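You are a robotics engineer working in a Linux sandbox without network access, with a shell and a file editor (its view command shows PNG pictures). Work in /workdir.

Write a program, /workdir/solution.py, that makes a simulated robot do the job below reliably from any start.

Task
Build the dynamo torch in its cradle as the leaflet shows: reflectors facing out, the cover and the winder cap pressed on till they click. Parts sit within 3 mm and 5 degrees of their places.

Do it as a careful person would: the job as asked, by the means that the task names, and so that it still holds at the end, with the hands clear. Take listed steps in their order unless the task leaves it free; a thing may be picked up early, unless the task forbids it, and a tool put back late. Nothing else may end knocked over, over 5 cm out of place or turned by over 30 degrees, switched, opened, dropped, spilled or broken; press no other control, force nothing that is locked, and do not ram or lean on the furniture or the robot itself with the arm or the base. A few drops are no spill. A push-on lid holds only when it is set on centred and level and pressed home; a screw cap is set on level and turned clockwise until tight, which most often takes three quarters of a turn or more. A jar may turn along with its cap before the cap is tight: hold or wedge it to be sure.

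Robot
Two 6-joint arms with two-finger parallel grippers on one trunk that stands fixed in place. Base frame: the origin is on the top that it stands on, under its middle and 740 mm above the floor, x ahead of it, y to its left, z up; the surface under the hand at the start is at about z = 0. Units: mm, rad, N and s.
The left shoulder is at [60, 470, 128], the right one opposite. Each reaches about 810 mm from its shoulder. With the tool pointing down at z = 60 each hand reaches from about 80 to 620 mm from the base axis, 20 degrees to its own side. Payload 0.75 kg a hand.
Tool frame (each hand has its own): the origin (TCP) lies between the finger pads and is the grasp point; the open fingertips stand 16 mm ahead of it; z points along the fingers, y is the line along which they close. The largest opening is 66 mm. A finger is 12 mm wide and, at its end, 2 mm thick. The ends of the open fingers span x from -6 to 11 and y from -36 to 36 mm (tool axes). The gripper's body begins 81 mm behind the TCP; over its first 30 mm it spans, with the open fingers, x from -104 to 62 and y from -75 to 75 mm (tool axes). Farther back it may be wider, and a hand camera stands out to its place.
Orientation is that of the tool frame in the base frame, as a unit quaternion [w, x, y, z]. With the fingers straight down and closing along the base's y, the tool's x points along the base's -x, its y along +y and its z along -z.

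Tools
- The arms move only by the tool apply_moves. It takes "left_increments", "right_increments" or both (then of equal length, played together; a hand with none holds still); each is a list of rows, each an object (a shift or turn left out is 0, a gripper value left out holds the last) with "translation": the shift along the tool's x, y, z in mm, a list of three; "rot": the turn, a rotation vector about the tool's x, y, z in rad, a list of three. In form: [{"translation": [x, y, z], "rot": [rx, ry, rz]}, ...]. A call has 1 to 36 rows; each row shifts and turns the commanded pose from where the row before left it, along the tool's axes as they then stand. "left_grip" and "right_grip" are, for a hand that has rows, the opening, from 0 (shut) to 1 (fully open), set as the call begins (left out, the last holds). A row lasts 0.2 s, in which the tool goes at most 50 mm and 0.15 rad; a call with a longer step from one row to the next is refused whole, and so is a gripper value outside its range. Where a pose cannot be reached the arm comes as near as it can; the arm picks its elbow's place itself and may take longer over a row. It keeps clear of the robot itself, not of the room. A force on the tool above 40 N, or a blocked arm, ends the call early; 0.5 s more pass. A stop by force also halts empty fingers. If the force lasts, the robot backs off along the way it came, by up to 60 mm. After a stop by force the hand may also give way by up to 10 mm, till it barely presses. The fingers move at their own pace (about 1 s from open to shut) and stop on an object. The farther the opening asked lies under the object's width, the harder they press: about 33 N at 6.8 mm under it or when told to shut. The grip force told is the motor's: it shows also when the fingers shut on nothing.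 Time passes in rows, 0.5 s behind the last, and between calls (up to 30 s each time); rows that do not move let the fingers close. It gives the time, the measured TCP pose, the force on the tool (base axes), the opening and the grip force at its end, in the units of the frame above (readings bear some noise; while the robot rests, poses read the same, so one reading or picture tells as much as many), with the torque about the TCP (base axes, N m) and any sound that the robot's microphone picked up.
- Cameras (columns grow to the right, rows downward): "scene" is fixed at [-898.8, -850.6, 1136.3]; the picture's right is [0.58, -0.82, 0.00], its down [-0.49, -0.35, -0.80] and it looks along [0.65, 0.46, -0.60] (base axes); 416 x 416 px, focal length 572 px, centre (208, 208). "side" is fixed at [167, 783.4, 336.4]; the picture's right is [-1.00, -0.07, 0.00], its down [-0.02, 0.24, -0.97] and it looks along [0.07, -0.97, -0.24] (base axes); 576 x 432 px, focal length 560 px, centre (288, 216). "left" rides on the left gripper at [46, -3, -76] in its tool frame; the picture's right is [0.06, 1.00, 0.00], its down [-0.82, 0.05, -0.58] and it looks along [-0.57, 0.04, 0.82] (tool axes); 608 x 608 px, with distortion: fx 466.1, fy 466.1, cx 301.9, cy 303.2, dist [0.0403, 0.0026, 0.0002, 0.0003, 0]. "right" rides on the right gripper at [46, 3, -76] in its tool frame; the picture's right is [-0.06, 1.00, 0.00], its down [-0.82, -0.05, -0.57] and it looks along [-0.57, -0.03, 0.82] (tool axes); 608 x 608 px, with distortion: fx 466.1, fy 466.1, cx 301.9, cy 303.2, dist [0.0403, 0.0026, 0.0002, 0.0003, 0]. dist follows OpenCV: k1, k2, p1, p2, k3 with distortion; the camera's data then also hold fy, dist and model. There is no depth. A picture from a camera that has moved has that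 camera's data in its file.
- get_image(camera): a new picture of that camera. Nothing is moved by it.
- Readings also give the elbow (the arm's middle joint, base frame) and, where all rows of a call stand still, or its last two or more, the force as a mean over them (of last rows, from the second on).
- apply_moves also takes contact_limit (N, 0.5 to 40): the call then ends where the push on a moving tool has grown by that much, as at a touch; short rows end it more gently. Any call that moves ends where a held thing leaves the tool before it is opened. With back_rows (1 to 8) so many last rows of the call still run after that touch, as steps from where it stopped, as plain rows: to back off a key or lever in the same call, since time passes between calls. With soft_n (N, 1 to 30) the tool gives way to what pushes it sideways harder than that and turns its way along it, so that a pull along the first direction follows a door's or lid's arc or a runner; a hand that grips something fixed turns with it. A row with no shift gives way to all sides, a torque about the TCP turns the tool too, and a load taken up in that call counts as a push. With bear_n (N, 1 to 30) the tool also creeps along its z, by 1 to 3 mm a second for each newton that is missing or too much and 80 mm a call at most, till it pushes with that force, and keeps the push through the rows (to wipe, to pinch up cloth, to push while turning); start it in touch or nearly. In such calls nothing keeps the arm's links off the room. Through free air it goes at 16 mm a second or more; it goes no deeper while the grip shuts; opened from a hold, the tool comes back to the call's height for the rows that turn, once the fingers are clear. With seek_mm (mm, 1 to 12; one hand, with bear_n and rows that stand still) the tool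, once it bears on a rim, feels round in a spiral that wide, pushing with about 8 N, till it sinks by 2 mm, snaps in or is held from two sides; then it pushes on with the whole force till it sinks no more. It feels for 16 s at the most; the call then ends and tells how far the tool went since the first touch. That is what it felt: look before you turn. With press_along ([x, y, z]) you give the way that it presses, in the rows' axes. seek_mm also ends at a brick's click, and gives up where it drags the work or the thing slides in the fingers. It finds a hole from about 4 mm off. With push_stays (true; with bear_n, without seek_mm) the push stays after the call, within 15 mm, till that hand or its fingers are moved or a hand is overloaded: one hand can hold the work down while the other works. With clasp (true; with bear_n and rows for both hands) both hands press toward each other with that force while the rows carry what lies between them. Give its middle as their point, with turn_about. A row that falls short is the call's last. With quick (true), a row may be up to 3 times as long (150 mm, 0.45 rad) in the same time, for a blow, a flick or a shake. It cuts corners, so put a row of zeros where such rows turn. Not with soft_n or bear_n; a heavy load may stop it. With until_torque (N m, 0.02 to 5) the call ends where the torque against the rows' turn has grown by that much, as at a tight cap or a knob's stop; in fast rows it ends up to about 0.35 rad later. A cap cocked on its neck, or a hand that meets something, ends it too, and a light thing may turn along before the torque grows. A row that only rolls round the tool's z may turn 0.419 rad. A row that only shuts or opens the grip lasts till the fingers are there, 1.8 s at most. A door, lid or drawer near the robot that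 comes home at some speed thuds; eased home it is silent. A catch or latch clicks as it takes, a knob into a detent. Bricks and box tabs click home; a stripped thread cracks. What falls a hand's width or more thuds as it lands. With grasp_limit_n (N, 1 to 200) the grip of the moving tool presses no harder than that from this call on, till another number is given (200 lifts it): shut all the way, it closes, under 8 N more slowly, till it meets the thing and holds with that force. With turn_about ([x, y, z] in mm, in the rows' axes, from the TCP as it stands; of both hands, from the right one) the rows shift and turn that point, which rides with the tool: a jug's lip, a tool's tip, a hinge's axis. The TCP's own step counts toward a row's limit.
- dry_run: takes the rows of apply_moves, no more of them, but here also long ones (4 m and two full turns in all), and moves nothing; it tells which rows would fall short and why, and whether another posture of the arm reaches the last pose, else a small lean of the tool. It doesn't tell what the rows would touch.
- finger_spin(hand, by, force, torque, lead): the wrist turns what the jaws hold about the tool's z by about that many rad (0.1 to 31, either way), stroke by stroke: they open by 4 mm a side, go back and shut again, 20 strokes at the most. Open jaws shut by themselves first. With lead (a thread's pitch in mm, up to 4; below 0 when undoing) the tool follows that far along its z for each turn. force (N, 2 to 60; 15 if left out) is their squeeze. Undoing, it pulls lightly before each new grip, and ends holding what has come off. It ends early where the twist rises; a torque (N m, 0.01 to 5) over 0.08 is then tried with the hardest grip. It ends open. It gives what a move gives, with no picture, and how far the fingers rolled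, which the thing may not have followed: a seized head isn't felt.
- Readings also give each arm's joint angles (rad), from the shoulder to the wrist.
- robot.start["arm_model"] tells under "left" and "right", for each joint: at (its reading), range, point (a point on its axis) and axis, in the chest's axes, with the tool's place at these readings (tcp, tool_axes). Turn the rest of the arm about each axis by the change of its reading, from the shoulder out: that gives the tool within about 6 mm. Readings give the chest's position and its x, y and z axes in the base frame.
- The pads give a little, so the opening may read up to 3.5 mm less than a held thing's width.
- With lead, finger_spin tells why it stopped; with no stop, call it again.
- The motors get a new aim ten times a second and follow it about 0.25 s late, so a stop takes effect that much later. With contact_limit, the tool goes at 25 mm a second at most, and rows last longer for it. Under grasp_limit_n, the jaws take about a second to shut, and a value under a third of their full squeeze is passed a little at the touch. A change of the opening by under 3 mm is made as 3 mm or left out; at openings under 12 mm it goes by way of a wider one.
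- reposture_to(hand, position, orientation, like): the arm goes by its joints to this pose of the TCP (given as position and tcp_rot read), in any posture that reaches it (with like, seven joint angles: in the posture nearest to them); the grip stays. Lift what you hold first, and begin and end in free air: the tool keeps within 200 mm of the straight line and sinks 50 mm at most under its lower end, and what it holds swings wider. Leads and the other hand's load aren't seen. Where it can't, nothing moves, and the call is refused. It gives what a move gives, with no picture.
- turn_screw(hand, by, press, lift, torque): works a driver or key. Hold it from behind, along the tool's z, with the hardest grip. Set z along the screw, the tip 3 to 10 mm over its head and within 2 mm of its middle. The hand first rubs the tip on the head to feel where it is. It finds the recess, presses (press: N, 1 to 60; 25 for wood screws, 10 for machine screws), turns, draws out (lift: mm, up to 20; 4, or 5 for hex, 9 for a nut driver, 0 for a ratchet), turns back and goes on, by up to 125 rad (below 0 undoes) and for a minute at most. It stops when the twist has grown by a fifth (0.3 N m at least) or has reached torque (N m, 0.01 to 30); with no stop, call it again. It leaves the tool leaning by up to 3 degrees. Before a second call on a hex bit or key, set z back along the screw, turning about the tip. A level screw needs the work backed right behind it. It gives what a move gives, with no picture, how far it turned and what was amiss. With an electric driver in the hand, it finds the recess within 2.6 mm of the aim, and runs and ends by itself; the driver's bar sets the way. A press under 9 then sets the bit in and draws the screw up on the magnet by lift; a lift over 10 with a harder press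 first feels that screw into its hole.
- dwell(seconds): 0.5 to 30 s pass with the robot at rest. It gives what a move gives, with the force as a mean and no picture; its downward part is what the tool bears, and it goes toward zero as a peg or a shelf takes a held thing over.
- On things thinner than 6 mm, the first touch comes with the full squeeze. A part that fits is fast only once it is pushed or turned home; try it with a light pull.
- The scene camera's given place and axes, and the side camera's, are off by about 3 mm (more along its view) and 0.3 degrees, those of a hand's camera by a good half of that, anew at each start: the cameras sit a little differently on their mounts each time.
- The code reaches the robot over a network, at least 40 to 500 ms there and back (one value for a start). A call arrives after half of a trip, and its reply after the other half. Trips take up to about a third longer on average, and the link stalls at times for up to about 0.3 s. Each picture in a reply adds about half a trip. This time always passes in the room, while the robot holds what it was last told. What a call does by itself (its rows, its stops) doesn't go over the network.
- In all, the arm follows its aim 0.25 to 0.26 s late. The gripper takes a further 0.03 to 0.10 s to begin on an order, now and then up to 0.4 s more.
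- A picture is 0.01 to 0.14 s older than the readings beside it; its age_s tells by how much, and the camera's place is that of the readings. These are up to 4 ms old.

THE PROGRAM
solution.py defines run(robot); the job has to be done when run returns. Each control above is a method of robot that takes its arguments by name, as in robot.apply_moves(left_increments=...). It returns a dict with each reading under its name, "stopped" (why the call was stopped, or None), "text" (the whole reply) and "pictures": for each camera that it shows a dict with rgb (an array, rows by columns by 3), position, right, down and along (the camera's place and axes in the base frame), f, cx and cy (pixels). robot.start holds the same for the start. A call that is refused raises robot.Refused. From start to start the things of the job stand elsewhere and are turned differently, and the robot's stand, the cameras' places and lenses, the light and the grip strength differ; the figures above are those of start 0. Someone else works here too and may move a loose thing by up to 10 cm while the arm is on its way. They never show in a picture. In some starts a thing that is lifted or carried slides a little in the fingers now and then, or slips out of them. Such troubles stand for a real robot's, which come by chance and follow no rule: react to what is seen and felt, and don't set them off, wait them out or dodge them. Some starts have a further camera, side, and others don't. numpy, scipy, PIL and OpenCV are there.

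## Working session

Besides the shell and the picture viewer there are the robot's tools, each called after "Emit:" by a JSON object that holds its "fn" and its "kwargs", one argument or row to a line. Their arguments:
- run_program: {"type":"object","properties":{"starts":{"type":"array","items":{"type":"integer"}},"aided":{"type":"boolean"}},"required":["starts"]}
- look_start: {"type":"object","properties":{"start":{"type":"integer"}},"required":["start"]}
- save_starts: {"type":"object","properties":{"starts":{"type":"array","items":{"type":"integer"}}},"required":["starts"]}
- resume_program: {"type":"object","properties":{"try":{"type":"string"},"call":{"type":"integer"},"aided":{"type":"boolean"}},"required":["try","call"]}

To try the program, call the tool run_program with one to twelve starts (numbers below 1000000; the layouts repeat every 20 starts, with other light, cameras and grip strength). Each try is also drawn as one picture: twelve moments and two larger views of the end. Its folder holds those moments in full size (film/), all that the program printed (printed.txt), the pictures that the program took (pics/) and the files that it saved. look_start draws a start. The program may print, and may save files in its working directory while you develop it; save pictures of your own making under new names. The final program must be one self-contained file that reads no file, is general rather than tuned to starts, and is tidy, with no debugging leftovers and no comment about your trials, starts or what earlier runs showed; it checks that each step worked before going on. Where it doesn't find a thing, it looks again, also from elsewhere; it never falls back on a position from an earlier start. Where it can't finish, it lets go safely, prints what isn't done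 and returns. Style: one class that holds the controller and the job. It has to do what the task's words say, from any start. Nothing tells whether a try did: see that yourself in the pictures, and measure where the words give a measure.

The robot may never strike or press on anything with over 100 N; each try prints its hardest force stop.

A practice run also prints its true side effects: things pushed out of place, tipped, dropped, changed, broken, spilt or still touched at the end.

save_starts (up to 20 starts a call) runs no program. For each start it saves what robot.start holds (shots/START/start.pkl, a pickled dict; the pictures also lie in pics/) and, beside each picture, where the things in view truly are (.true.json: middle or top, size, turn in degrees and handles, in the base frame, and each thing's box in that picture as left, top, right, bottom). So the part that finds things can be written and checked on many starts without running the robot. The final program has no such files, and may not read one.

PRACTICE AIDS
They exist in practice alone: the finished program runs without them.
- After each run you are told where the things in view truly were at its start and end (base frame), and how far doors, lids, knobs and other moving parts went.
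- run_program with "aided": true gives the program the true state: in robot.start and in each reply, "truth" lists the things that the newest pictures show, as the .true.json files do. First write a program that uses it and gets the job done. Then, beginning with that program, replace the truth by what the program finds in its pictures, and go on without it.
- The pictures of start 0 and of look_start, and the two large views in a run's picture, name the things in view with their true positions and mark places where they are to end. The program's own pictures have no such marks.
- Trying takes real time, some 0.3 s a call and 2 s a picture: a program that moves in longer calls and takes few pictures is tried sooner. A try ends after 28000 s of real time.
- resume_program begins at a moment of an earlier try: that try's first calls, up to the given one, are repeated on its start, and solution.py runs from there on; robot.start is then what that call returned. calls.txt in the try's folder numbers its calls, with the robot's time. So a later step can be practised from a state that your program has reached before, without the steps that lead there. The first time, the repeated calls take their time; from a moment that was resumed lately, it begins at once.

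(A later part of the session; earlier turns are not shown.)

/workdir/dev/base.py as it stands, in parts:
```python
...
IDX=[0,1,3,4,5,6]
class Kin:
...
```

Emit:
{"fn": "run_program", "kwargs": {
  "starts": [1]
}}

```text
start 1: the program ran to its end; ended at 199 s after 204 calls; force stops 0; side effects: none; picture: runs/005_start1/film.png
truly, at the start (base frame, mm): reflector block middle [82.0, 170.0, 13.0], turned -68.0 degrees; cell pack middle [208.0, 191.0, 11.0], turned -88.0 degrees; dynamo middle [369.0, 338.0, 9.0], turned -174.0 degrees; small gear middle [296.0, 204.0, 7.0], turned 115.0 degrees; drive gear middle [215.0, -138.0, 15.0], turned -3.0 degrees; torch winder middle [119.0, -107.0, 13.0], turned -139.0 degrees; torch cover middle [225.0, -244.0, 13.0], turned -168.0 degrees; winder cap middle [143.0, -51.0, 6.0], turned -34.0 degrees; leaflet middle [520.0, 37.0, 133.0], turned -92.0 degrees; torch shell middle [233.0, 38.0, 29.0], turned -91.0 degrees
truly, at the end (base frame, mm): reflector block middle [82.0, 170.0, 13.0], turned -68.0 degrees; cell pack middle [208.0, 191.0, 11.0], turned -88.0 degrees; dynamo middle [369.0, 338.0, 9.0], turned -174.0 degrees; small gear middle [296.0, 204.0, 7.0], turned 115.0 degrees; drive gear middle [215.0, -138.0, 15.0], turned -3.0 degrees; torch winder middle [119.0, -107.0, 13.0], turned -139.0 degrees; torch cover middle [225.0, -244.0, 13.0], turned -168.0 degrees; winder cap middle [143.0, -51.0, 6.0], turned -34.0 degrees; parts bin middle [516.0, -506.0, 63.0], turned -1.0 degrees; torch shell middle [233.0, 38.0, 29.0], turned -91.0 degrees; leaflet middle [520.0, 37.0, 133.0], turned -92.0 degrees
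 right t 2.2 cmd [ 300. -300.  250.] err [-0.6  2.  -1.3] rot [ 0.34 -0.23 -0.11] F [5.0, 4.8, 2.7] stop None []
 left t 5.3 cmd [230.  80. 130.] err [ 3.3 -0.3  3.9] rot [-0.57 -0.57  0.97] F [1.2, -1.9, 4.3] stop None []
 left t 182.4 cmd [250. 330. 120.] err [-1.8 -6.  -4.3] rot [0.49 0.16 0.16] F [4.5, -4.6, 0.7] stop None []
 right t 185.6 cmd [ 380. -330.  120.] err [-0.8  3.4  4.6] rot [ 1.05 -0.41  0.16] F [1.1, 1.7, 2.5] stop None []
1 186.8 65.9 65.9 0.1
0.75 188.7 49.9 49.9 0.1
0.5 190.6 33.1 33.1 0.1
0.3 192.4 19.9 19.9 0.1
0.15 194.3 10.1 10.1 0.0
0 196.2 0.0 0.0 26.1
```

```bash
cd /workdir; cat > dev/a2.py <<'E'
import sys,glob;sys.path.insert(0,'/workdir/dev')
from base import *
st=pickle.load(open('/workdir/shots/1/start.pkl','rb'))
fr=pickle.load(open(sorted(glob.glob('/workdir/runs/*/fr.pkl'))[-1],'rb'))
k=Kin(st['arm_model']['left'])
np.set_printoptions(precision=1,suppress=True,linewidth=170)
q0=fr[0][1]
for i,(tag,qc,l) in enumerate(fr):
    q=np.array(l['left_joint angles'])[IDX]
    j=int(tag[-1]) if tag.startswith('slow') else 0
    print(tag,'%.0f'%((q[j]-q0[j])*1000),np.round((qc-q)*1000).astype(int),l['left_position'],l['left_ft_force']) if not tag.startswith('slow') else print(tag[-1]+':%.0f/%.0f/%.0f'%((q[j]-q0[j])*1000,(qc-q)[4]*1000,l['left_ft_force'][1]),end=' ')
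E
python3 dev/a2.py
```

```text
zero -5 [ 5 -6 -7  0 -2 -5] [230.4, 82.5, 105.3] [-2.2, 2.9, 0.8]
zero -5 [ 5 -6 -7  0 -2 -5] [230.4, 82.5, 105.3] [-1.9, 3.0, 1.3]
zero -5 [ 5 -6 -7  0 -2 -5] [230.4, 82.5, 105.3] [-1.3, 4.2, 1.2]
zero -5 [ 5 -6 -7  0 -2 -5] [230.4, 82.5, 105.3] [-1.7, 3.3, 1.3]
zero -5 [ 5 -6 -7  0 -2 -5] [230.4, 82.5, 105.3] [-1.7, 4.0, -0.2]
zero -5 [ 5 -6 -7  0 -2 -5] [230.4, 82.5, 105.3] [-1.2, 3.5, 0.5]
zero -5 [ 5 -6 -7  0 -2 -5] [230.4, 82.5, 105.3] [-1.0, 3.6, 0.2]
zero -5 [ 5 -6 -7  0 -2 -5] [230.4, 82.5, 105.3] [-1.2, 2.6, 0.6]
zero -5 [ 5 -6 -7  0 -2 -5] [230.4, 82.5, 105.3] [-1.9, 3.5, 0.8]
zero -5 [ 5 -6 -7  0 -2 -5] [230.4, 82.5, 105.3] [-2.0, 3.1, 0.4]
j5 -5 [ 5 -6 -7  0 -2 -1] [230.4, 82.5, 105.3] [-0.7, 4.0, 0.9]
j5 -5 [ 5 -6 -7  0 -2  3] [230.4, 82.5, 105.3] [-1.5, 2.8, 0.6]
j5 -5 [ 5 -6 -7  0  1  7] [230.6, 81.9, 105.3] [2.0, -2.6, 2.7]
j5 -5 [ 5 -8 -7  2 -4  0] [230.8, 83.0, 104.7] [-0.4, 3.9, -0.7]
j5 -5 [ 5 -8 -7  2 -4  4] [230.8, 83.0, 104.7] [-1.1, 5.1, 0.8]
j5 -5 [ 5 -8 -7  2  0  1] [230.9, 82.5, 104.7] [0.2, -0.1, 2.4]
j5 -5 [ 5 -8 -7  2  0  3] [230.9, 82.5, 104.7] [1.2, 1.1, 0.8]
j5 -5 [ 5 -8 -7  2  0  7] [230.9, 82.5, 104.7] [-1.2, 1.0, 0.9]
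j5 -5 [ 5 -8 -7  0 -6  6] [230.2, 83.1, 105.0] [-1.0, 4.9, 0.4]
j5 -5 [ 5 -8 -7  0 -6  3] [230.2, 83.1, 105.0] [0.0, 1.7, 1.1]
j5 -5 [ 5 -8 -7  0 -6  7] [230.2, 83.1, 105.0] [0.7, 1.4, 1.5]
j5 -5 [ 5 -8 -7  0 -4  4] [230.3, 82.9, 105.0] [1.5, -0.5, 1.7]
j5 -5 [ 5 -8 -7  0 -2  8] [230.5, 82.7, 104.9] [0.5, -0.8, 3.1]
j5 -5 [ 5 -8 -7  0  1  7] [231.0, 81.8, 104.7] [0.0, -0.8, 2.0]
j5rest -5 [ 5 -8 -7  0  1  3] [231.0, 81.8, 104.7] [1.7, -1.7, 2.2]
dwell -5 [ 5 -8 -7  0  1  3] [231.0, 81.8, 104.7] [1.9, -1.1, 2.4]
j5rest -5 [ 5 -8 -7  0  1 -1] [231.0, 81.8, 104.7] [1.3, -2.2, 2.4]
dwell -5 [ 5 -8 -7  0  1 -1] [231.0, 81.8, 104.7] [0.3, -2.1, 1.5]
j5rest -5 [ 5 -8 -7 -2  1  0] [230.6, 81.9, 104.7] [-0.3, 0.2, 1.8]
dwell -5 [ 5 -8 -7 -2  1  0] [230.6, 81.9, 104.7] [0.6, -0.9, 1.3]
j5rest -5 [ 5 -8 -7 -2  1 -4] [230.6, 81.9, 104.7] [-0.3, -1.1, 1.4]
dwell -5 [ 5 -8 -7 -2  1 -4] [230.6, 81.9, 104.7] [0.2, 0.6, 1.8]
j5rest -5 [  5 -10  -7   0  -4  -8] [230.4, 83.1, 104.3] [-0.7, 2.0, 0.9]
dwell -5 [  5 -10  -7   0   0  -6] [230.7, 82.2, 104.1] [1.3, -2.7, 2.5]
j5rest -5 [  5 -10  -7   0   0 -10] [230.7, 82.2, 104.0] [2.0, -1.9, 3.3]
dwell -5 [  5 -10  -7   0   0 -10] [230.7, 82.2, 104.0] [0.7, -2.1, 2.7]
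j5rest -5 [  5 -10  -7   0   3  -5] [230.9, 81.8, 104.0] [1.0, -4.9, 1.7]
dwell -5 [  5 -10  -7   0   3  -5] [230.9, 81.8, 104.0] [1.4, -3.1, 3.3]
j5rest -5 [  5 -10  -7   0   3  -9] [230.9, 81.8, 104.0] [0.8, -2.2, 1.5]
dwell -5 [  5 -10  -7   0   3  -9] [230.9, 81.8, 104.0] [1.1, -1.6, 1.3]
0:-5/3/-3 0:-5/0/-1 0:-5/0/2 0:-3/-2/3 0:-1/-2/2 0:-1/-2/3 0:-1/-2/3 0:1/-4/2 0:1/-4/2 0:2/-4/2 0:4/-4/2 0:9/-4/4 0:9/-4/5 0:9/-4/5 0:9/-6/6 0:9/-6/6 0:11/-4/4 0:11/-4/3 0:13/-4/3 0:15/-4/4 0:16/-4/3 0:18/-4/4 0:18/-4/5 0:18/-4/4 0:20/-4/4 0:20/-4/7 0:22/-6/8 0:22/-6/6 0:25/-6/7 0:25/-6/7 2:8/-6/5 2:8/-6/4 2:8/-2/2 2:8/-2/-0 2:8/-2/-0 2:8/-2/-1 2:8/0/-4 2:14/5/-5 2:14/5/-5 2:17/5/-1 2:17/1/-2 2:17/1/-3 2:17/1/-4 2:17/1/-2 2:17/1/-2 2:17/1/-2 2:19/1/-3 2:22/1/-4 2:22/1/-4 2:28/7/-4 2:29/8/-4 2:29/3/-2 2:29/3/-3 2:29/3/-4 2:29/3/-4 2:29/3/-4 2:31/0/1 2:33/5/-4 2:33/5/-3 2:36/7/-4 4:-8/9/-4 4:-3/5/2 4:-1/4/2 4:-1/5/0 4:-1/6/0 4:-1/7/0 4:-1/8/-4 4:-1/9/-2 4:-1/10/-2 4:-1/11/-2 4:-1/12/-3 4:9/3/3 4:9/4/1 4:9/5/2 4:7/8/-2 4:6/10/-6 4:6/11/-6 4:6/12/-5 4:6/13/-6 4:18/2/3 4:20/1/0 4:18/4/-2 4:20/3/3 4:20/4/0 4:20/5/-2 4:20/6/-2 4:20/7/2 4:20/8/2 4:20/9/-1 4:20/10/-1 3:0/10/-4 3:0/10/-3 3:0/10/-1 3:0/10/-2 3:0/10/-3 3:0/9/-0 3:5/9/-3 3:5/7/0 3:5/7/1 3:5/7/-0 3:5/7/1 3:10/7/-2 3:10/7/-2 3:10/7/-2 3:10/7/0 3:10/7/-2 3:10/7/-2 3:17/7/1 3:17/7/0 3:17/7/-0 3:17/7/1 3:17/7/-0 3:17/7/-1 3:23/7/1 3:23/7/0 3:23/7/0 3:23/7/-1 3:23/7/1 3:23/7/0 3:28/7/1 ramp0 30 [ -8 -12 -13   2   3  -4] [206.1, 89.7, 93.6] [-0.7, 0.7, 0.1]
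ramp0 25 [-11 -12 -12   2   0  -6] [208.2, 91.1, 93.7] [-3.0, 6.6, -0.1]
ramp0 15 [ -9 -12 -12   4   7  -6] [212.8, 91.2, 93.8] [-0.7, 2.7, 0.0]
ramp0 9 [-11 -12 -12   4   3  -6] [214.5, 92.7, 93.6] [-3.1, 5.8, 0.0]
ramp0 2 [-12 -15 -10   6   0  -6] [217.7, 94.6, 93.3] [-2.5, 3.7, -0.1]
ramp0 -8 [-10 -17  -5   6  -4  -8] [221.7, 95.3, 93.8] [-3.7, 7.3, 0.1]
ramp0 -13 [-13 -17  -5   7   0  -8] [224.3, 95.8, 93.6] [-3.9, 7.5, -1.2]
ramp0 -22 [-12 -19  -5   7  -4 -11] [227.0, 97.4, 93.2] [-4.5, 8.3, -1.2]
ramp0 -31 [-11 -19  -3   6   2  -9] [230.7, 97.4, 92.9] [-2.1, 4.7, -0.2]
ramp0 -38 [-12 -19  -3   6   2  -9] [233.6, 98.8, 93.0] [-3.3, 4.1, 0.4]
ramp0fast -38 [ -4 -20  -3   6   2  -9] [233.4, 99.2, 92.8] [-3.9, 8.3, -0.7]
ramp0fast -31 [ -3 -19  -5   6   2 -11] [230.9, 98.0, 92.7] [-1.3, 3.6, -0.7]
ramp0fast -26 [  0 -20  -3   7  -4 -11] [228.6, 97.3, 93.4] [-3.3, 8.0, -1.0]
ramp0fast -13 [ -5 -20  -3   7  -4 -14] [224.4, 95.6, 92.9] [-0.7, 5.8, 0.8]
ramp0fast -12 [  2 -20  -3   6   2 -16] [223.6, 94.3, 92.9] [-1.3, 3.3, 0.2]
ramp0fast -3 [  1 -22   2   6  -5 -16] [220.1, 92.7, 93.5] [-3.9, 8.4, -1.6]
ramp0fast 8 [ -2 -24   2   7  -2 -16] [216.8, 90.7, 92.9] [-0.6, 4.5, -0.1]
ramp0fast 18 [ -4 -22   2   6  -2 -16] [212.8, 89.2, 92.8] [-2.9, 4.6, -0.9]
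ramp0fast 23 [ -1 -22   1   6  -2 -14] [210.9, 88.4, 92.9] [-1.5, 5.0, -0.9]
ramp0fast 30 [  0 -24   6   6  -7 -14] [207.9, 87.3, 93.5] [-2.9, 9.2, -1.2]
```

```bash
cd /workdir; ls; ls dev runs; cat dev/base.py; cat dev/geo.py
```

```text
dev
layouts.py
pics
runs
shots
solution.py
start0
dev:
T0.pkl
T1.pkl
T2.pkl
a1.py
a2.py
a3.py
a4.py
a5.py
a6.py
ba.py
base.py
geo.py
mont.py
shellmodel.py

runs:
002_start17
003_start1
004_start1
005_start1
import numpy as np, cv2, pickle, json, time
from scipy.spatial.transform import Rotation as Rot
np.set_printoptions(precision=2, suppress=True, linewidth=170)
def quat2R(q): return Rot.from_quat([q[1],q[2],q[3],q[0]]).as_matrix()
DOWN=np.diag([-1.,1,-1])
def Rz(a): return Rot.from_rotvec([0,0,a]).as_matrix()
def Ry(a): return Rot.from_rotvec([0,a,0]).as_matrix()
def Rx(a): return Rot.from_rotvec([a,0,0]).as_matrix()
class X:
    def __init__(s,robot):
        s.r=robot; s.last=robot.start; s.log=[]
        s.cmd={h:s.pose(h) for h in ('left','right')}
    def pose(s,h): return np.array(s.last[h+'_position'],float),quat2R(s.last[h+'_tcp_rot'])
    def rows(s,p0,R0,p1,R1,step=30,rstep=0.14,n=None):
        rv=Rot.from_matrix(R0.T@R1).as_rotvec()
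        n=n or max(1,int(np.ceil(max(np.linalg.norm(p1-p0)/step,np.linalg.norm(rv)/rstep))))
        out=[];R=R0
        for i in range(n):
            out.append({'translation':(R.T@(p1-p0)/n).tolist(),'rot':(rv/n).tolist()})
            R=R@Rot.from_rotvec(rv/n).as_matrix()
        return out
    def go(s,h,p,R=None,grip=None,step=30,tag='',**kw):
        p0,R0=s.cmd[h]; p=np.array(p,float); R=R0 if R is None else R
        rows=s.rows(p0,R0,p,R,step)
        if grip is not None: kw[h+'_grip']=grip
        for i in range(0,len(rows),36):
            t0=time.time()
            s.last=s.r.apply_moves(**{h+'_increments':rows[i:i+36]},**kw)
        s.cmd[h]=(p,R)
        pm,Rm=s.pose(h)
        print(tag,h,'t',s.last['time'],'cmd',p,'err',pm-p,'rot',np.degrees(Rot.from_matrix(Rm@R.T).as_rotvec()),'F',s.last[h+'_ft_force'],'stop',s.last['stopped'],list(s.last['pictures']))
        return s.last
    def snap(s,cam,tag):
        r=s.r.get_image(camera=cam)
        s.log.append((tag,cam,r,{k:v for k,v in s.last.items() if k!='pictures'}))
        return r
    def save(s): pickle.dump(s.log,open('log.pkl','wb'))
IDX=[0,1,3,4,5,6]
class Kin:
    def __init__(s,m,chest=(0,0,128.)):
        s.q0=np.array(m['at'])[IDX]; s.pt=np.array(m['point'])[IDX]+chest
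        s.ax=np.array(m['axis'])[IDX]; s.ax/=np.linalg.norm(s.ax,axis=1)[:,None]
        s.rng=np.array(m['range'])[IDX]
        s.p0=np.array(m['tcp'])+chest; s.R0=Rot.from_matrix(np.array(m['tool_axes']).T).as_matrix()
    def fk(s,q,jac=False):
        R=np.eye(3);t=np.zeros(3);A=[];P=[]
        for a,p,d in zip(s.ax,s.pt,q-s.q0):
            A.append(R@a);P.append(R@p+t)
            Rj=cv2.Rodrigues(a*d)[0]; t=t+R@(p-Rj@p); R=R@Rj
        p=R@s.p0+t; R=R@s.R0
        if not jac: return p,R
        A=np.array(A);P=np.array(P)
        return p,R,np.vstack([np.cross(A,p-P).T,A.T]),P
    def ik(s,p,R,q):
        q=np.array(q,float)
        for i in range(50):
            p1,R1,J,_=s.fk(q,True)
            e=np.r_[p-p1,Rot.from_matrix(R@R1.T).as_rotvec()]
            d=np.linalg.lstsq(J,e,rcond=None)[0]; d*=min(1,0.3/max(1e-9,abs(d).max())); q+=d
            if abs(d).max()<1e-7: break
        return q
"""geometry + edge fitting core (development copy)"""
import numpy as np, cv2
from scipy.spatial.transform import Rotation
from scipy.ndimage import map_coordinates

def rot(v): return cv2.Rodrigues(np.asarray(v, float).reshape(3, 1))[0]
def rotvec(R): return Rotation.from_matrix(R).as_rotvec()
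def pose(p=(0, 0, 0), R=None):
    T = np.eye(4); T[:3, 3] = p
    if R is not None: T[:3, :3] = R
    return T
def inv(T): return pose(-T[:3, :3].T @ T[:3, 3], T[:3, :3].T)
def apply(T, P): return np.asarray(P, float) @ T[:3, :3].T + T[:3, 3]
def unit(v): return v / np.maximum(np.linalg.norm(v, axis=-1, keepdims=True), 1e-12)
def twist(d): return pose(d[:3], rot(d[3:]))
def untwist(T): return np.r_[T[:3, 3], rotvec(T[:3, :3])]

def camera_pose(pic):
    R = Rotation.from_matrix(np.array([pic['right'], pic['down'], pic['along']], float).T).as_matrix()
    return pose(pic['position'], R)
def project(pic, P):
    z = np.maximum(P[..., 2], 1.0)
    x, y = P[..., 0] / z, P[..., 1] / z
    k1, k2, p1, p2, k3 = pic.get('dist', np.zeros(5))
    r2 = np.minimum(x * x + y * y, 4.0)
    g = 1 + r2 * (k1 + r2 * (k2 + r2 * k3))
    u = x * g + 2 * p1 * x * y + p2 * (r2 + 2 * x * x)
    v = y * g + p1 * (r2 + 2 * y * y) + 2 * p2 * x * y
    return np.stack([pic['f'] * u + pic['cx'], pic.get('fy', pic['f']) * v + pic['cy']], -1)
def rays(pic, uv):
    K = np.array([[pic['f'], 0, pic['cx']], [0, pic.get('fy', pic['f']), pic['cy']], [0, 0, 1.0]])
    xy = cv2.undistortPoints(np.asarray(uv, float).reshape(-1, 1, 2), K, np.asarray(pic.get('dist', np.zeros(5)), float)).reshape(-1, 2)
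    return np.c_[xy, np.ones(len(xy))]

COLOURS = dict(table=(120, 124, 112), wood=(185, 145, 92), red=(155, 48, 36), steel=(170, 165, 158), black=(32, 32, 30),
               white=(200, 197, 188), green=(40, 128, 72), yellow=(200, 165, 50), copper=(110, 58, 30), brass=(165, 120, 35),
               glass=(112, 126, 130), finger=(30, 29, 26), hole=(50, 48, 42))
MAT = {m: i for i, m in enumerate(COLOURS)}
RGB = np.array(list(COLOURS.values()), float)

def box(x0, x1, y0, y1, z0, z1, mat, bevel=0.5):
    return dict(lo=np.array([min(x0, x1), min(y0, y1), z0], float), hi=np.array([max(x0, x1), max(y0, y1), z1], float), mat=MAT[mat], bevel=bevel)
def cyl(x, r, z0, z1, mat, bevel=0.2, bore=0.0):
    return dict(c=np.array([x, 0.0]), r=r, z=(z0, z1), mat=MAT[mat], bevel=bevel, bore=bore)

def cast(solids, o, D):
    """first hit of the rays o + t D: t, material, normal"""
    n = len(D); best = np.full(n, np.inf); mat = np.zeros(n, int); nrm = np.zeros((n, 3))
    D = np.where(np.abs(D) < 1e-9, 1e-9, D)
    def take(t, ok, N, m):
        ok = ok & (t > 0) & (t < best)
        best[ok] = t[ok]; mat[ok] = m; nrm[ok] = N[ok] if N.ndim == 2 else N
    for s in solids:
        if 'lo' in s:
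            a, b = (s['lo'] - o) / D, (s['hi'] - o) / D
            near = np.minimum(a, b); k = near.argmax(1); t = near.max(1)
            take(t, t < np.maximum(a, b).min(1), -np.eye(3)[k] * np.sign(D), s['mat'])
        else:
            q = o[:2] - s['c']; d = D[:, :2]
            for z, sg in zip(s['z'], (-1.0, 1.0)):
                t = (z - o[2]) / D[:, 2]; r = np.linalg.norm(q + t[:, None] * d, axis=1)
                take(t, (r < s['r']) & (r >= s['bore']), np.array([0, 0, sg]), s['mat'])
            A = (d * d).sum(1); B = d @ q
            for r, sg in ((s['r'], -1), (s['bore'], 1)):
                if r > 0:
                    disc = B * B - A * (q @ q - r * r)
                    t = (-B + sg * np.sqrt(np.maximum(disc, 0))) / A; z = o[2] + t * D[:, 2]
                    N = np.c_[-sg * (q + t[:, None] * d) / r, np.zeros(n)]
                    take(t, (disc > 0) & (z > s['z'][0]) & (z < s['z'][1]), N, s['mat'])
    return best, mat, nrm

def outline(solids, o, step, counts=None):
    """points on the solids' edges as seen from o: place, tangent"""
    P, T, A, B, R = [], [], [], [], []
    used = []
    def count(length):
        n = counts[len(used)] if counts else max(1, int(round(length / step)))
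        used.append(n); return (np.arange(n) + 0.5) / n
    def add(p, t, a, b, r):
        P.append(p); T.append(np.broadcast_to(t, p.shape)); A.append(np.broadcast_to(a, p.shape)); B.append(np.broadcast_to(b, p.shape)); R.append(np.full(len(p), r))
    E = np.eye(3)
    for s in solids:
        if 'lo' in s:
            for k in range(3):
                i, j = (k + 1) % 3, (k + 2) % 3
                u = count(s['hi'][k] - s['lo'][k]); m = min(s['bevel'], (s['hi'][k] - s['lo'][k]) / 4)
                for si, ei in ((-1, 'lo'), (1, 'hi')):
                    for sj, ej in ((-1, 'lo'), (1, 'hi')):
                        p = np.zeros((len(u), 3)); p[:, k] = s['lo'][k] + m + u * (s['hi'][k] - s['lo'][k] - 2 * m)
                        p[:, i] = s[ei][i]; p[:, j] = s[ej][j]
                        add(p, E[k], si * E[i], sj * E[j], s['bevel'])
        else:
            for r, sg in ((s['r'], 1), (s['bore'], -1)):
                if r <= 0: continue
                a = 2 * np.pi * count(max(2 * np.pi * r, 12 * step)); N = np.c_[np.cos(a), np.sin(a), 0 * a]
                for z, sz in zip(s['z'], (-1, 1)):
                    add(np.r_[s['c'], z] + r * N, np.cross(E[2], N), sg * N, sz * E[2], s['bevel'])
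            q = o[:2] - s['c']; d = max(np.linalg.norm(q), s['r'] * 1.001); u = count(s['z'][1] - s['z'][0])
            for sg in (-1, 1):
                a = np.arctan2(q[1], q[0]) + sg * np.arccos(s['r'] / d); N = np.array([np.cos(a), np.sin(a), 0])
                add(np.r_[s['c'], s['z'][0]] + s['r'] * N + np.outer(u * (s['z'][1] - s['z'][0]), E[2]), E[2], N, N, 0.0)
    P, T, A, B, R = (np.concatenate(x) for x in (P, T, A, B, R))
    V = unit(P - o); N = unit(np.cross(V, T)); N *= np.sign((N * (A + B)).sum(1))[:, None]
    rim = ((V * A).sum(1) > 0) != ((V * B).sum(1) > 0)
    rounded = P + R[:, None] * (np.where(rim[:, None], N, unit(A + B)) - A - B)
    return P, rounded, T, used

def cast_all(bodies, D):
    """bodies: (solids, pose in the camera's frame)"""
    best = np.full(len(D), np.inf); mat = np.zeros(len(D), int); nrm = np.zeros((len(D), 3)); who = np.full(len(D), -1)
    for i, (solids, T) in enumerate(bodies):
        t, m, N = cast(solids, inv(T)[:3, 3], D @ T[:3, :3])
        ok = t < best; best[ok] = t[ok]; mat[ok] = m[ok]; nrm[ok] = N[ok] @ T[:3, :3].T; who[ok] = i
    return best, mat, nrm, who

def visible_edges(pic, solids, T, others=(), mask=None, step=None, side_px=1.2):
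    o = inv(T)[:3, 3]
    step = step or 5.0 * np.linalg.norm(o) / pic['f']
    P, Pr, tan, counts = outline(solids, o, step)
    C = apply(T, P); Tc = tan @ T[:3, :3].T
    uv = project(pic, C); h, w = pic['rgb'].shape[:2]
    idx = np.flatnonzero((C[:, 2] > 20) & (uv[:, 0] > 4) & (uv[:, 0] < w - 5) & (uv[:, 1] > 4) & (uv[:, 1] < h - 5))
    if mask is not None: idx = idx[~mask[uv[idx, 1].astype(int), uv[idx, 0].astype(int)]]
    C, Tc = C[idx], Tc[idx]; dist = np.linalg.norm(C, axis=1); V = C / dist[:, None]
    N = np.cross(V, Tc); slant = np.linalg.norm(N, axis=1); N = unit(N)
    bodies = [(solids, T)] + list(others); up = T[:3, 2]
    d = side_px / pic['f']
    t0, _, _, _ = cast_all(bodies, unit(V - 0.02 * d * N)); t1, _, _, _ = cast_all(bodies, unit(V + 0.02 * d * N))
    seen = (np.minimum(t0, t1) > dist - 0.15) & (slant > 0.25)
    ta, ma, na, wa = cast_all(bodies, unit(V - d * N)); tb, mb, nb, wb = cast_all(bodies, unit(V + d * N))
    def shade(t, n): return np.where(np.isfinite(t), 0.62 + 0.38 * np.clip(n @ up, 0, 1), 1.0)
    sa, sb = shade(ta, na), shade(tb, nb)
    gap = np.minimum(tb, 1e4) - np.minimum(ta, 1e4)
    same = ma == mb
    sa = sa * np.where(same & (gap < -2.5), 0.8, 1); sb = sb * np.where(same & (gap > 2.5), 0.8, 1)
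    diff = RGB[mb] * sb[:, None] - RGB[ma] * sa[:, None]
    keep = seen & (np.linalg.norm(diff, axis=1) > 12)
    idx = idx[keep]
    return dict(idx=idx, counts=counts, step=step, P=Pr[idx], N=N[keep] @ T[:3, :3], ma=ma[keep], mb=mb[keep], sa=sa[keep], sb=sb[keep], diff=diff[keep])

def image_normals(pic, T, e):
    C = apply(T, e['P']); uv = project(pic, C)
    N = e['N'] @ T[:3, :3].T
    t = unit(project(pic, C + 0.1 * np.cross(N, unit(C))) - uv); n = np.c_[-t[:, 1], t[:, 0]]
    n *= np.sign(((project(pic, C + 0.1 * N) - uv) * n).sum(1))[:, None]
    return C, uv, n

def profiles(img, uv, n, reach, sigma):
    s = np.arange(-reach - 3 * sigma - 1, reach + 3 * sigma + 1.01, 0.5)
    t = np.c_[-n[:, 1], n[:, 0]]
    acc = 0
    for k in (-1.5, 0, 1.5):
        xy = (uv[:, None] + s[None, :, None] * n[:, None] + k * t[:, None]).astype(np.float32)
        acc = acc + cv2.remap(img, xy[..., 0], xy[..., 1], cv2.INTER_LINEAR, borderMode=cv2.BORDER_REPLICATE)
    from scipy.ndimage import gaussian_filter1d
    g = gaussian_filter1d(acc / 3, 2 * sigma, axis=1, order=1) * 2 * sigma * 2.5
    ok = np.abs(s) <= reach + 0.51
    return s[ok], g[:, ok]

def find_edges(img, uv, n, direction, reach, sigma=0.8, least=5.0, pull=None):
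    s, g = profiles(img, uv, n, reach, sigma)
    score = np.einsum('nsc,nc->ns', g, direction)
    peak = np.zeros_like(score); c = score[:, 1:-1]
    peak[:, 1:-1] = np.where((c >= score[:, :-2]) & (c > score[:, 2:]) & (c > least), c, 0)
    k = (peak * np.exp(-0.5 * (s / (pull or reach)) ** 2)).argmax(1); i = np.arange(len(k)); ok = peak[i, k] > 0
    k = np.clip(k, 1, len(s) - 2)
    a, b, c = score[i, k - 1], score[i, k], score[i, k + 1]
    return s[k] + 0.25 * (a - c) / np.minimum(a - 2 * b + c, -1e-6) * ok, np.where(ok, b, 0)

def jacobian(pic, T, P, n):
    """image shift along n for a twist of the body about its own origin"""
    C = apply(T, P); uv = project(pic, C)
    G = np.stack([((project(pic, C + 0.01 * T[:3, k]) - uv) * n).sum(1) * 100 for k in range(3)], 1)
    return np.c_[G, np.cross(P, G)]

def direction_of(e):
    a, b = RGB[e['ma']] * e['sa'][:, None], RGB[e['mb']] * e['sb'][:, None]
    d = b - a; other = e['ma'] != e['mb']
    m = unit(unit(a) + unit(b)); chroma = d - (d * m).sum(1, keepdims=True) * m
    coloured = other & (np.linalg.norm(chroma, axis=1) > 15)
    return unit(np.where(coloured[:, None], chroma + 0.1 * (d - chroma), d)), coloured

def refine(pic, img, solids, T, sigma0, plan, others=(), mask=None, T0=None, dbg=None):
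    T0 = T if T0 is None else T0
    W0 = np.diag(1 / np.asarray(sigma0, float) ** 2)
    for reach, only_colour in plan:
        e = visible_edges(pic, solids, T, others, mask)
        if len(e['P']) < 8: return T, None
        C, uv, n = image_normals(pic, T, e)
        d, coloured = direction_of(e)
        off, sc = find_edges(img, uv, n, d, reach, sigma=max(0.8, reach / 12))
        w0 = (sc > 0) * np.minimum(1, sc / 15) * (coloured if only_colour else 1)
        goal = uv + off[:, None] * n
        for it in range(6):
            r = ((goal - project(pic, apply(T, e['P']))) * n).sum(1)
            scale = max(0.5, reach * 0.5 ** (it + 1))
            w = w0 / (1 + (r / scale) ** 2) ** 2 / max(scale, 1.0) ** 2
            J = jacobian(pic, T, e['P'], n)
            H = J.T @ (J * w[:, None])
            T = T @ twist(np.linalg.solve(H + W0, J.T @ (w * r) + W0 @ untwist(inv(T) @ T0)))
    r = ((goal - project(pic, apply(T, e['P']))) * n).sum(1)
    return T, dict(e=e, goal=goal, n=n, w=w, r=r, sc=sc, H=H, fit=np.mean((sc > 0) & (np.abs(r) < 1.0)))

def draw(pic, T, info, s=2, img=None):
    im = cv2.resize(np.ascontiguousarray(pic['rgb'][:, :, ::-1]), None, fx=s, fy=s, interpolation=cv2.INTER_CUBIC) if img is None else img
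    if img is None: im = (255 * (im / 255.) ** 0.8).astype(np.uint8)
    if info is None: return im
    uv = project(pic, apply(T, info['e']['P']))
    for p, r, sc in zip(uv, info['r'], info['sc']):
        c = (0, 255, 0) if sc > 0 and abs(r) < 1 else (255, 255, 0) if sc > 0 else (255, 0, 255)
        cv2.circle(im, tuple(((p + 0.5) * s * 16 - 8).astype(int)), 16, c, -1, cv2.LINE_AA, 4)
    return im
```

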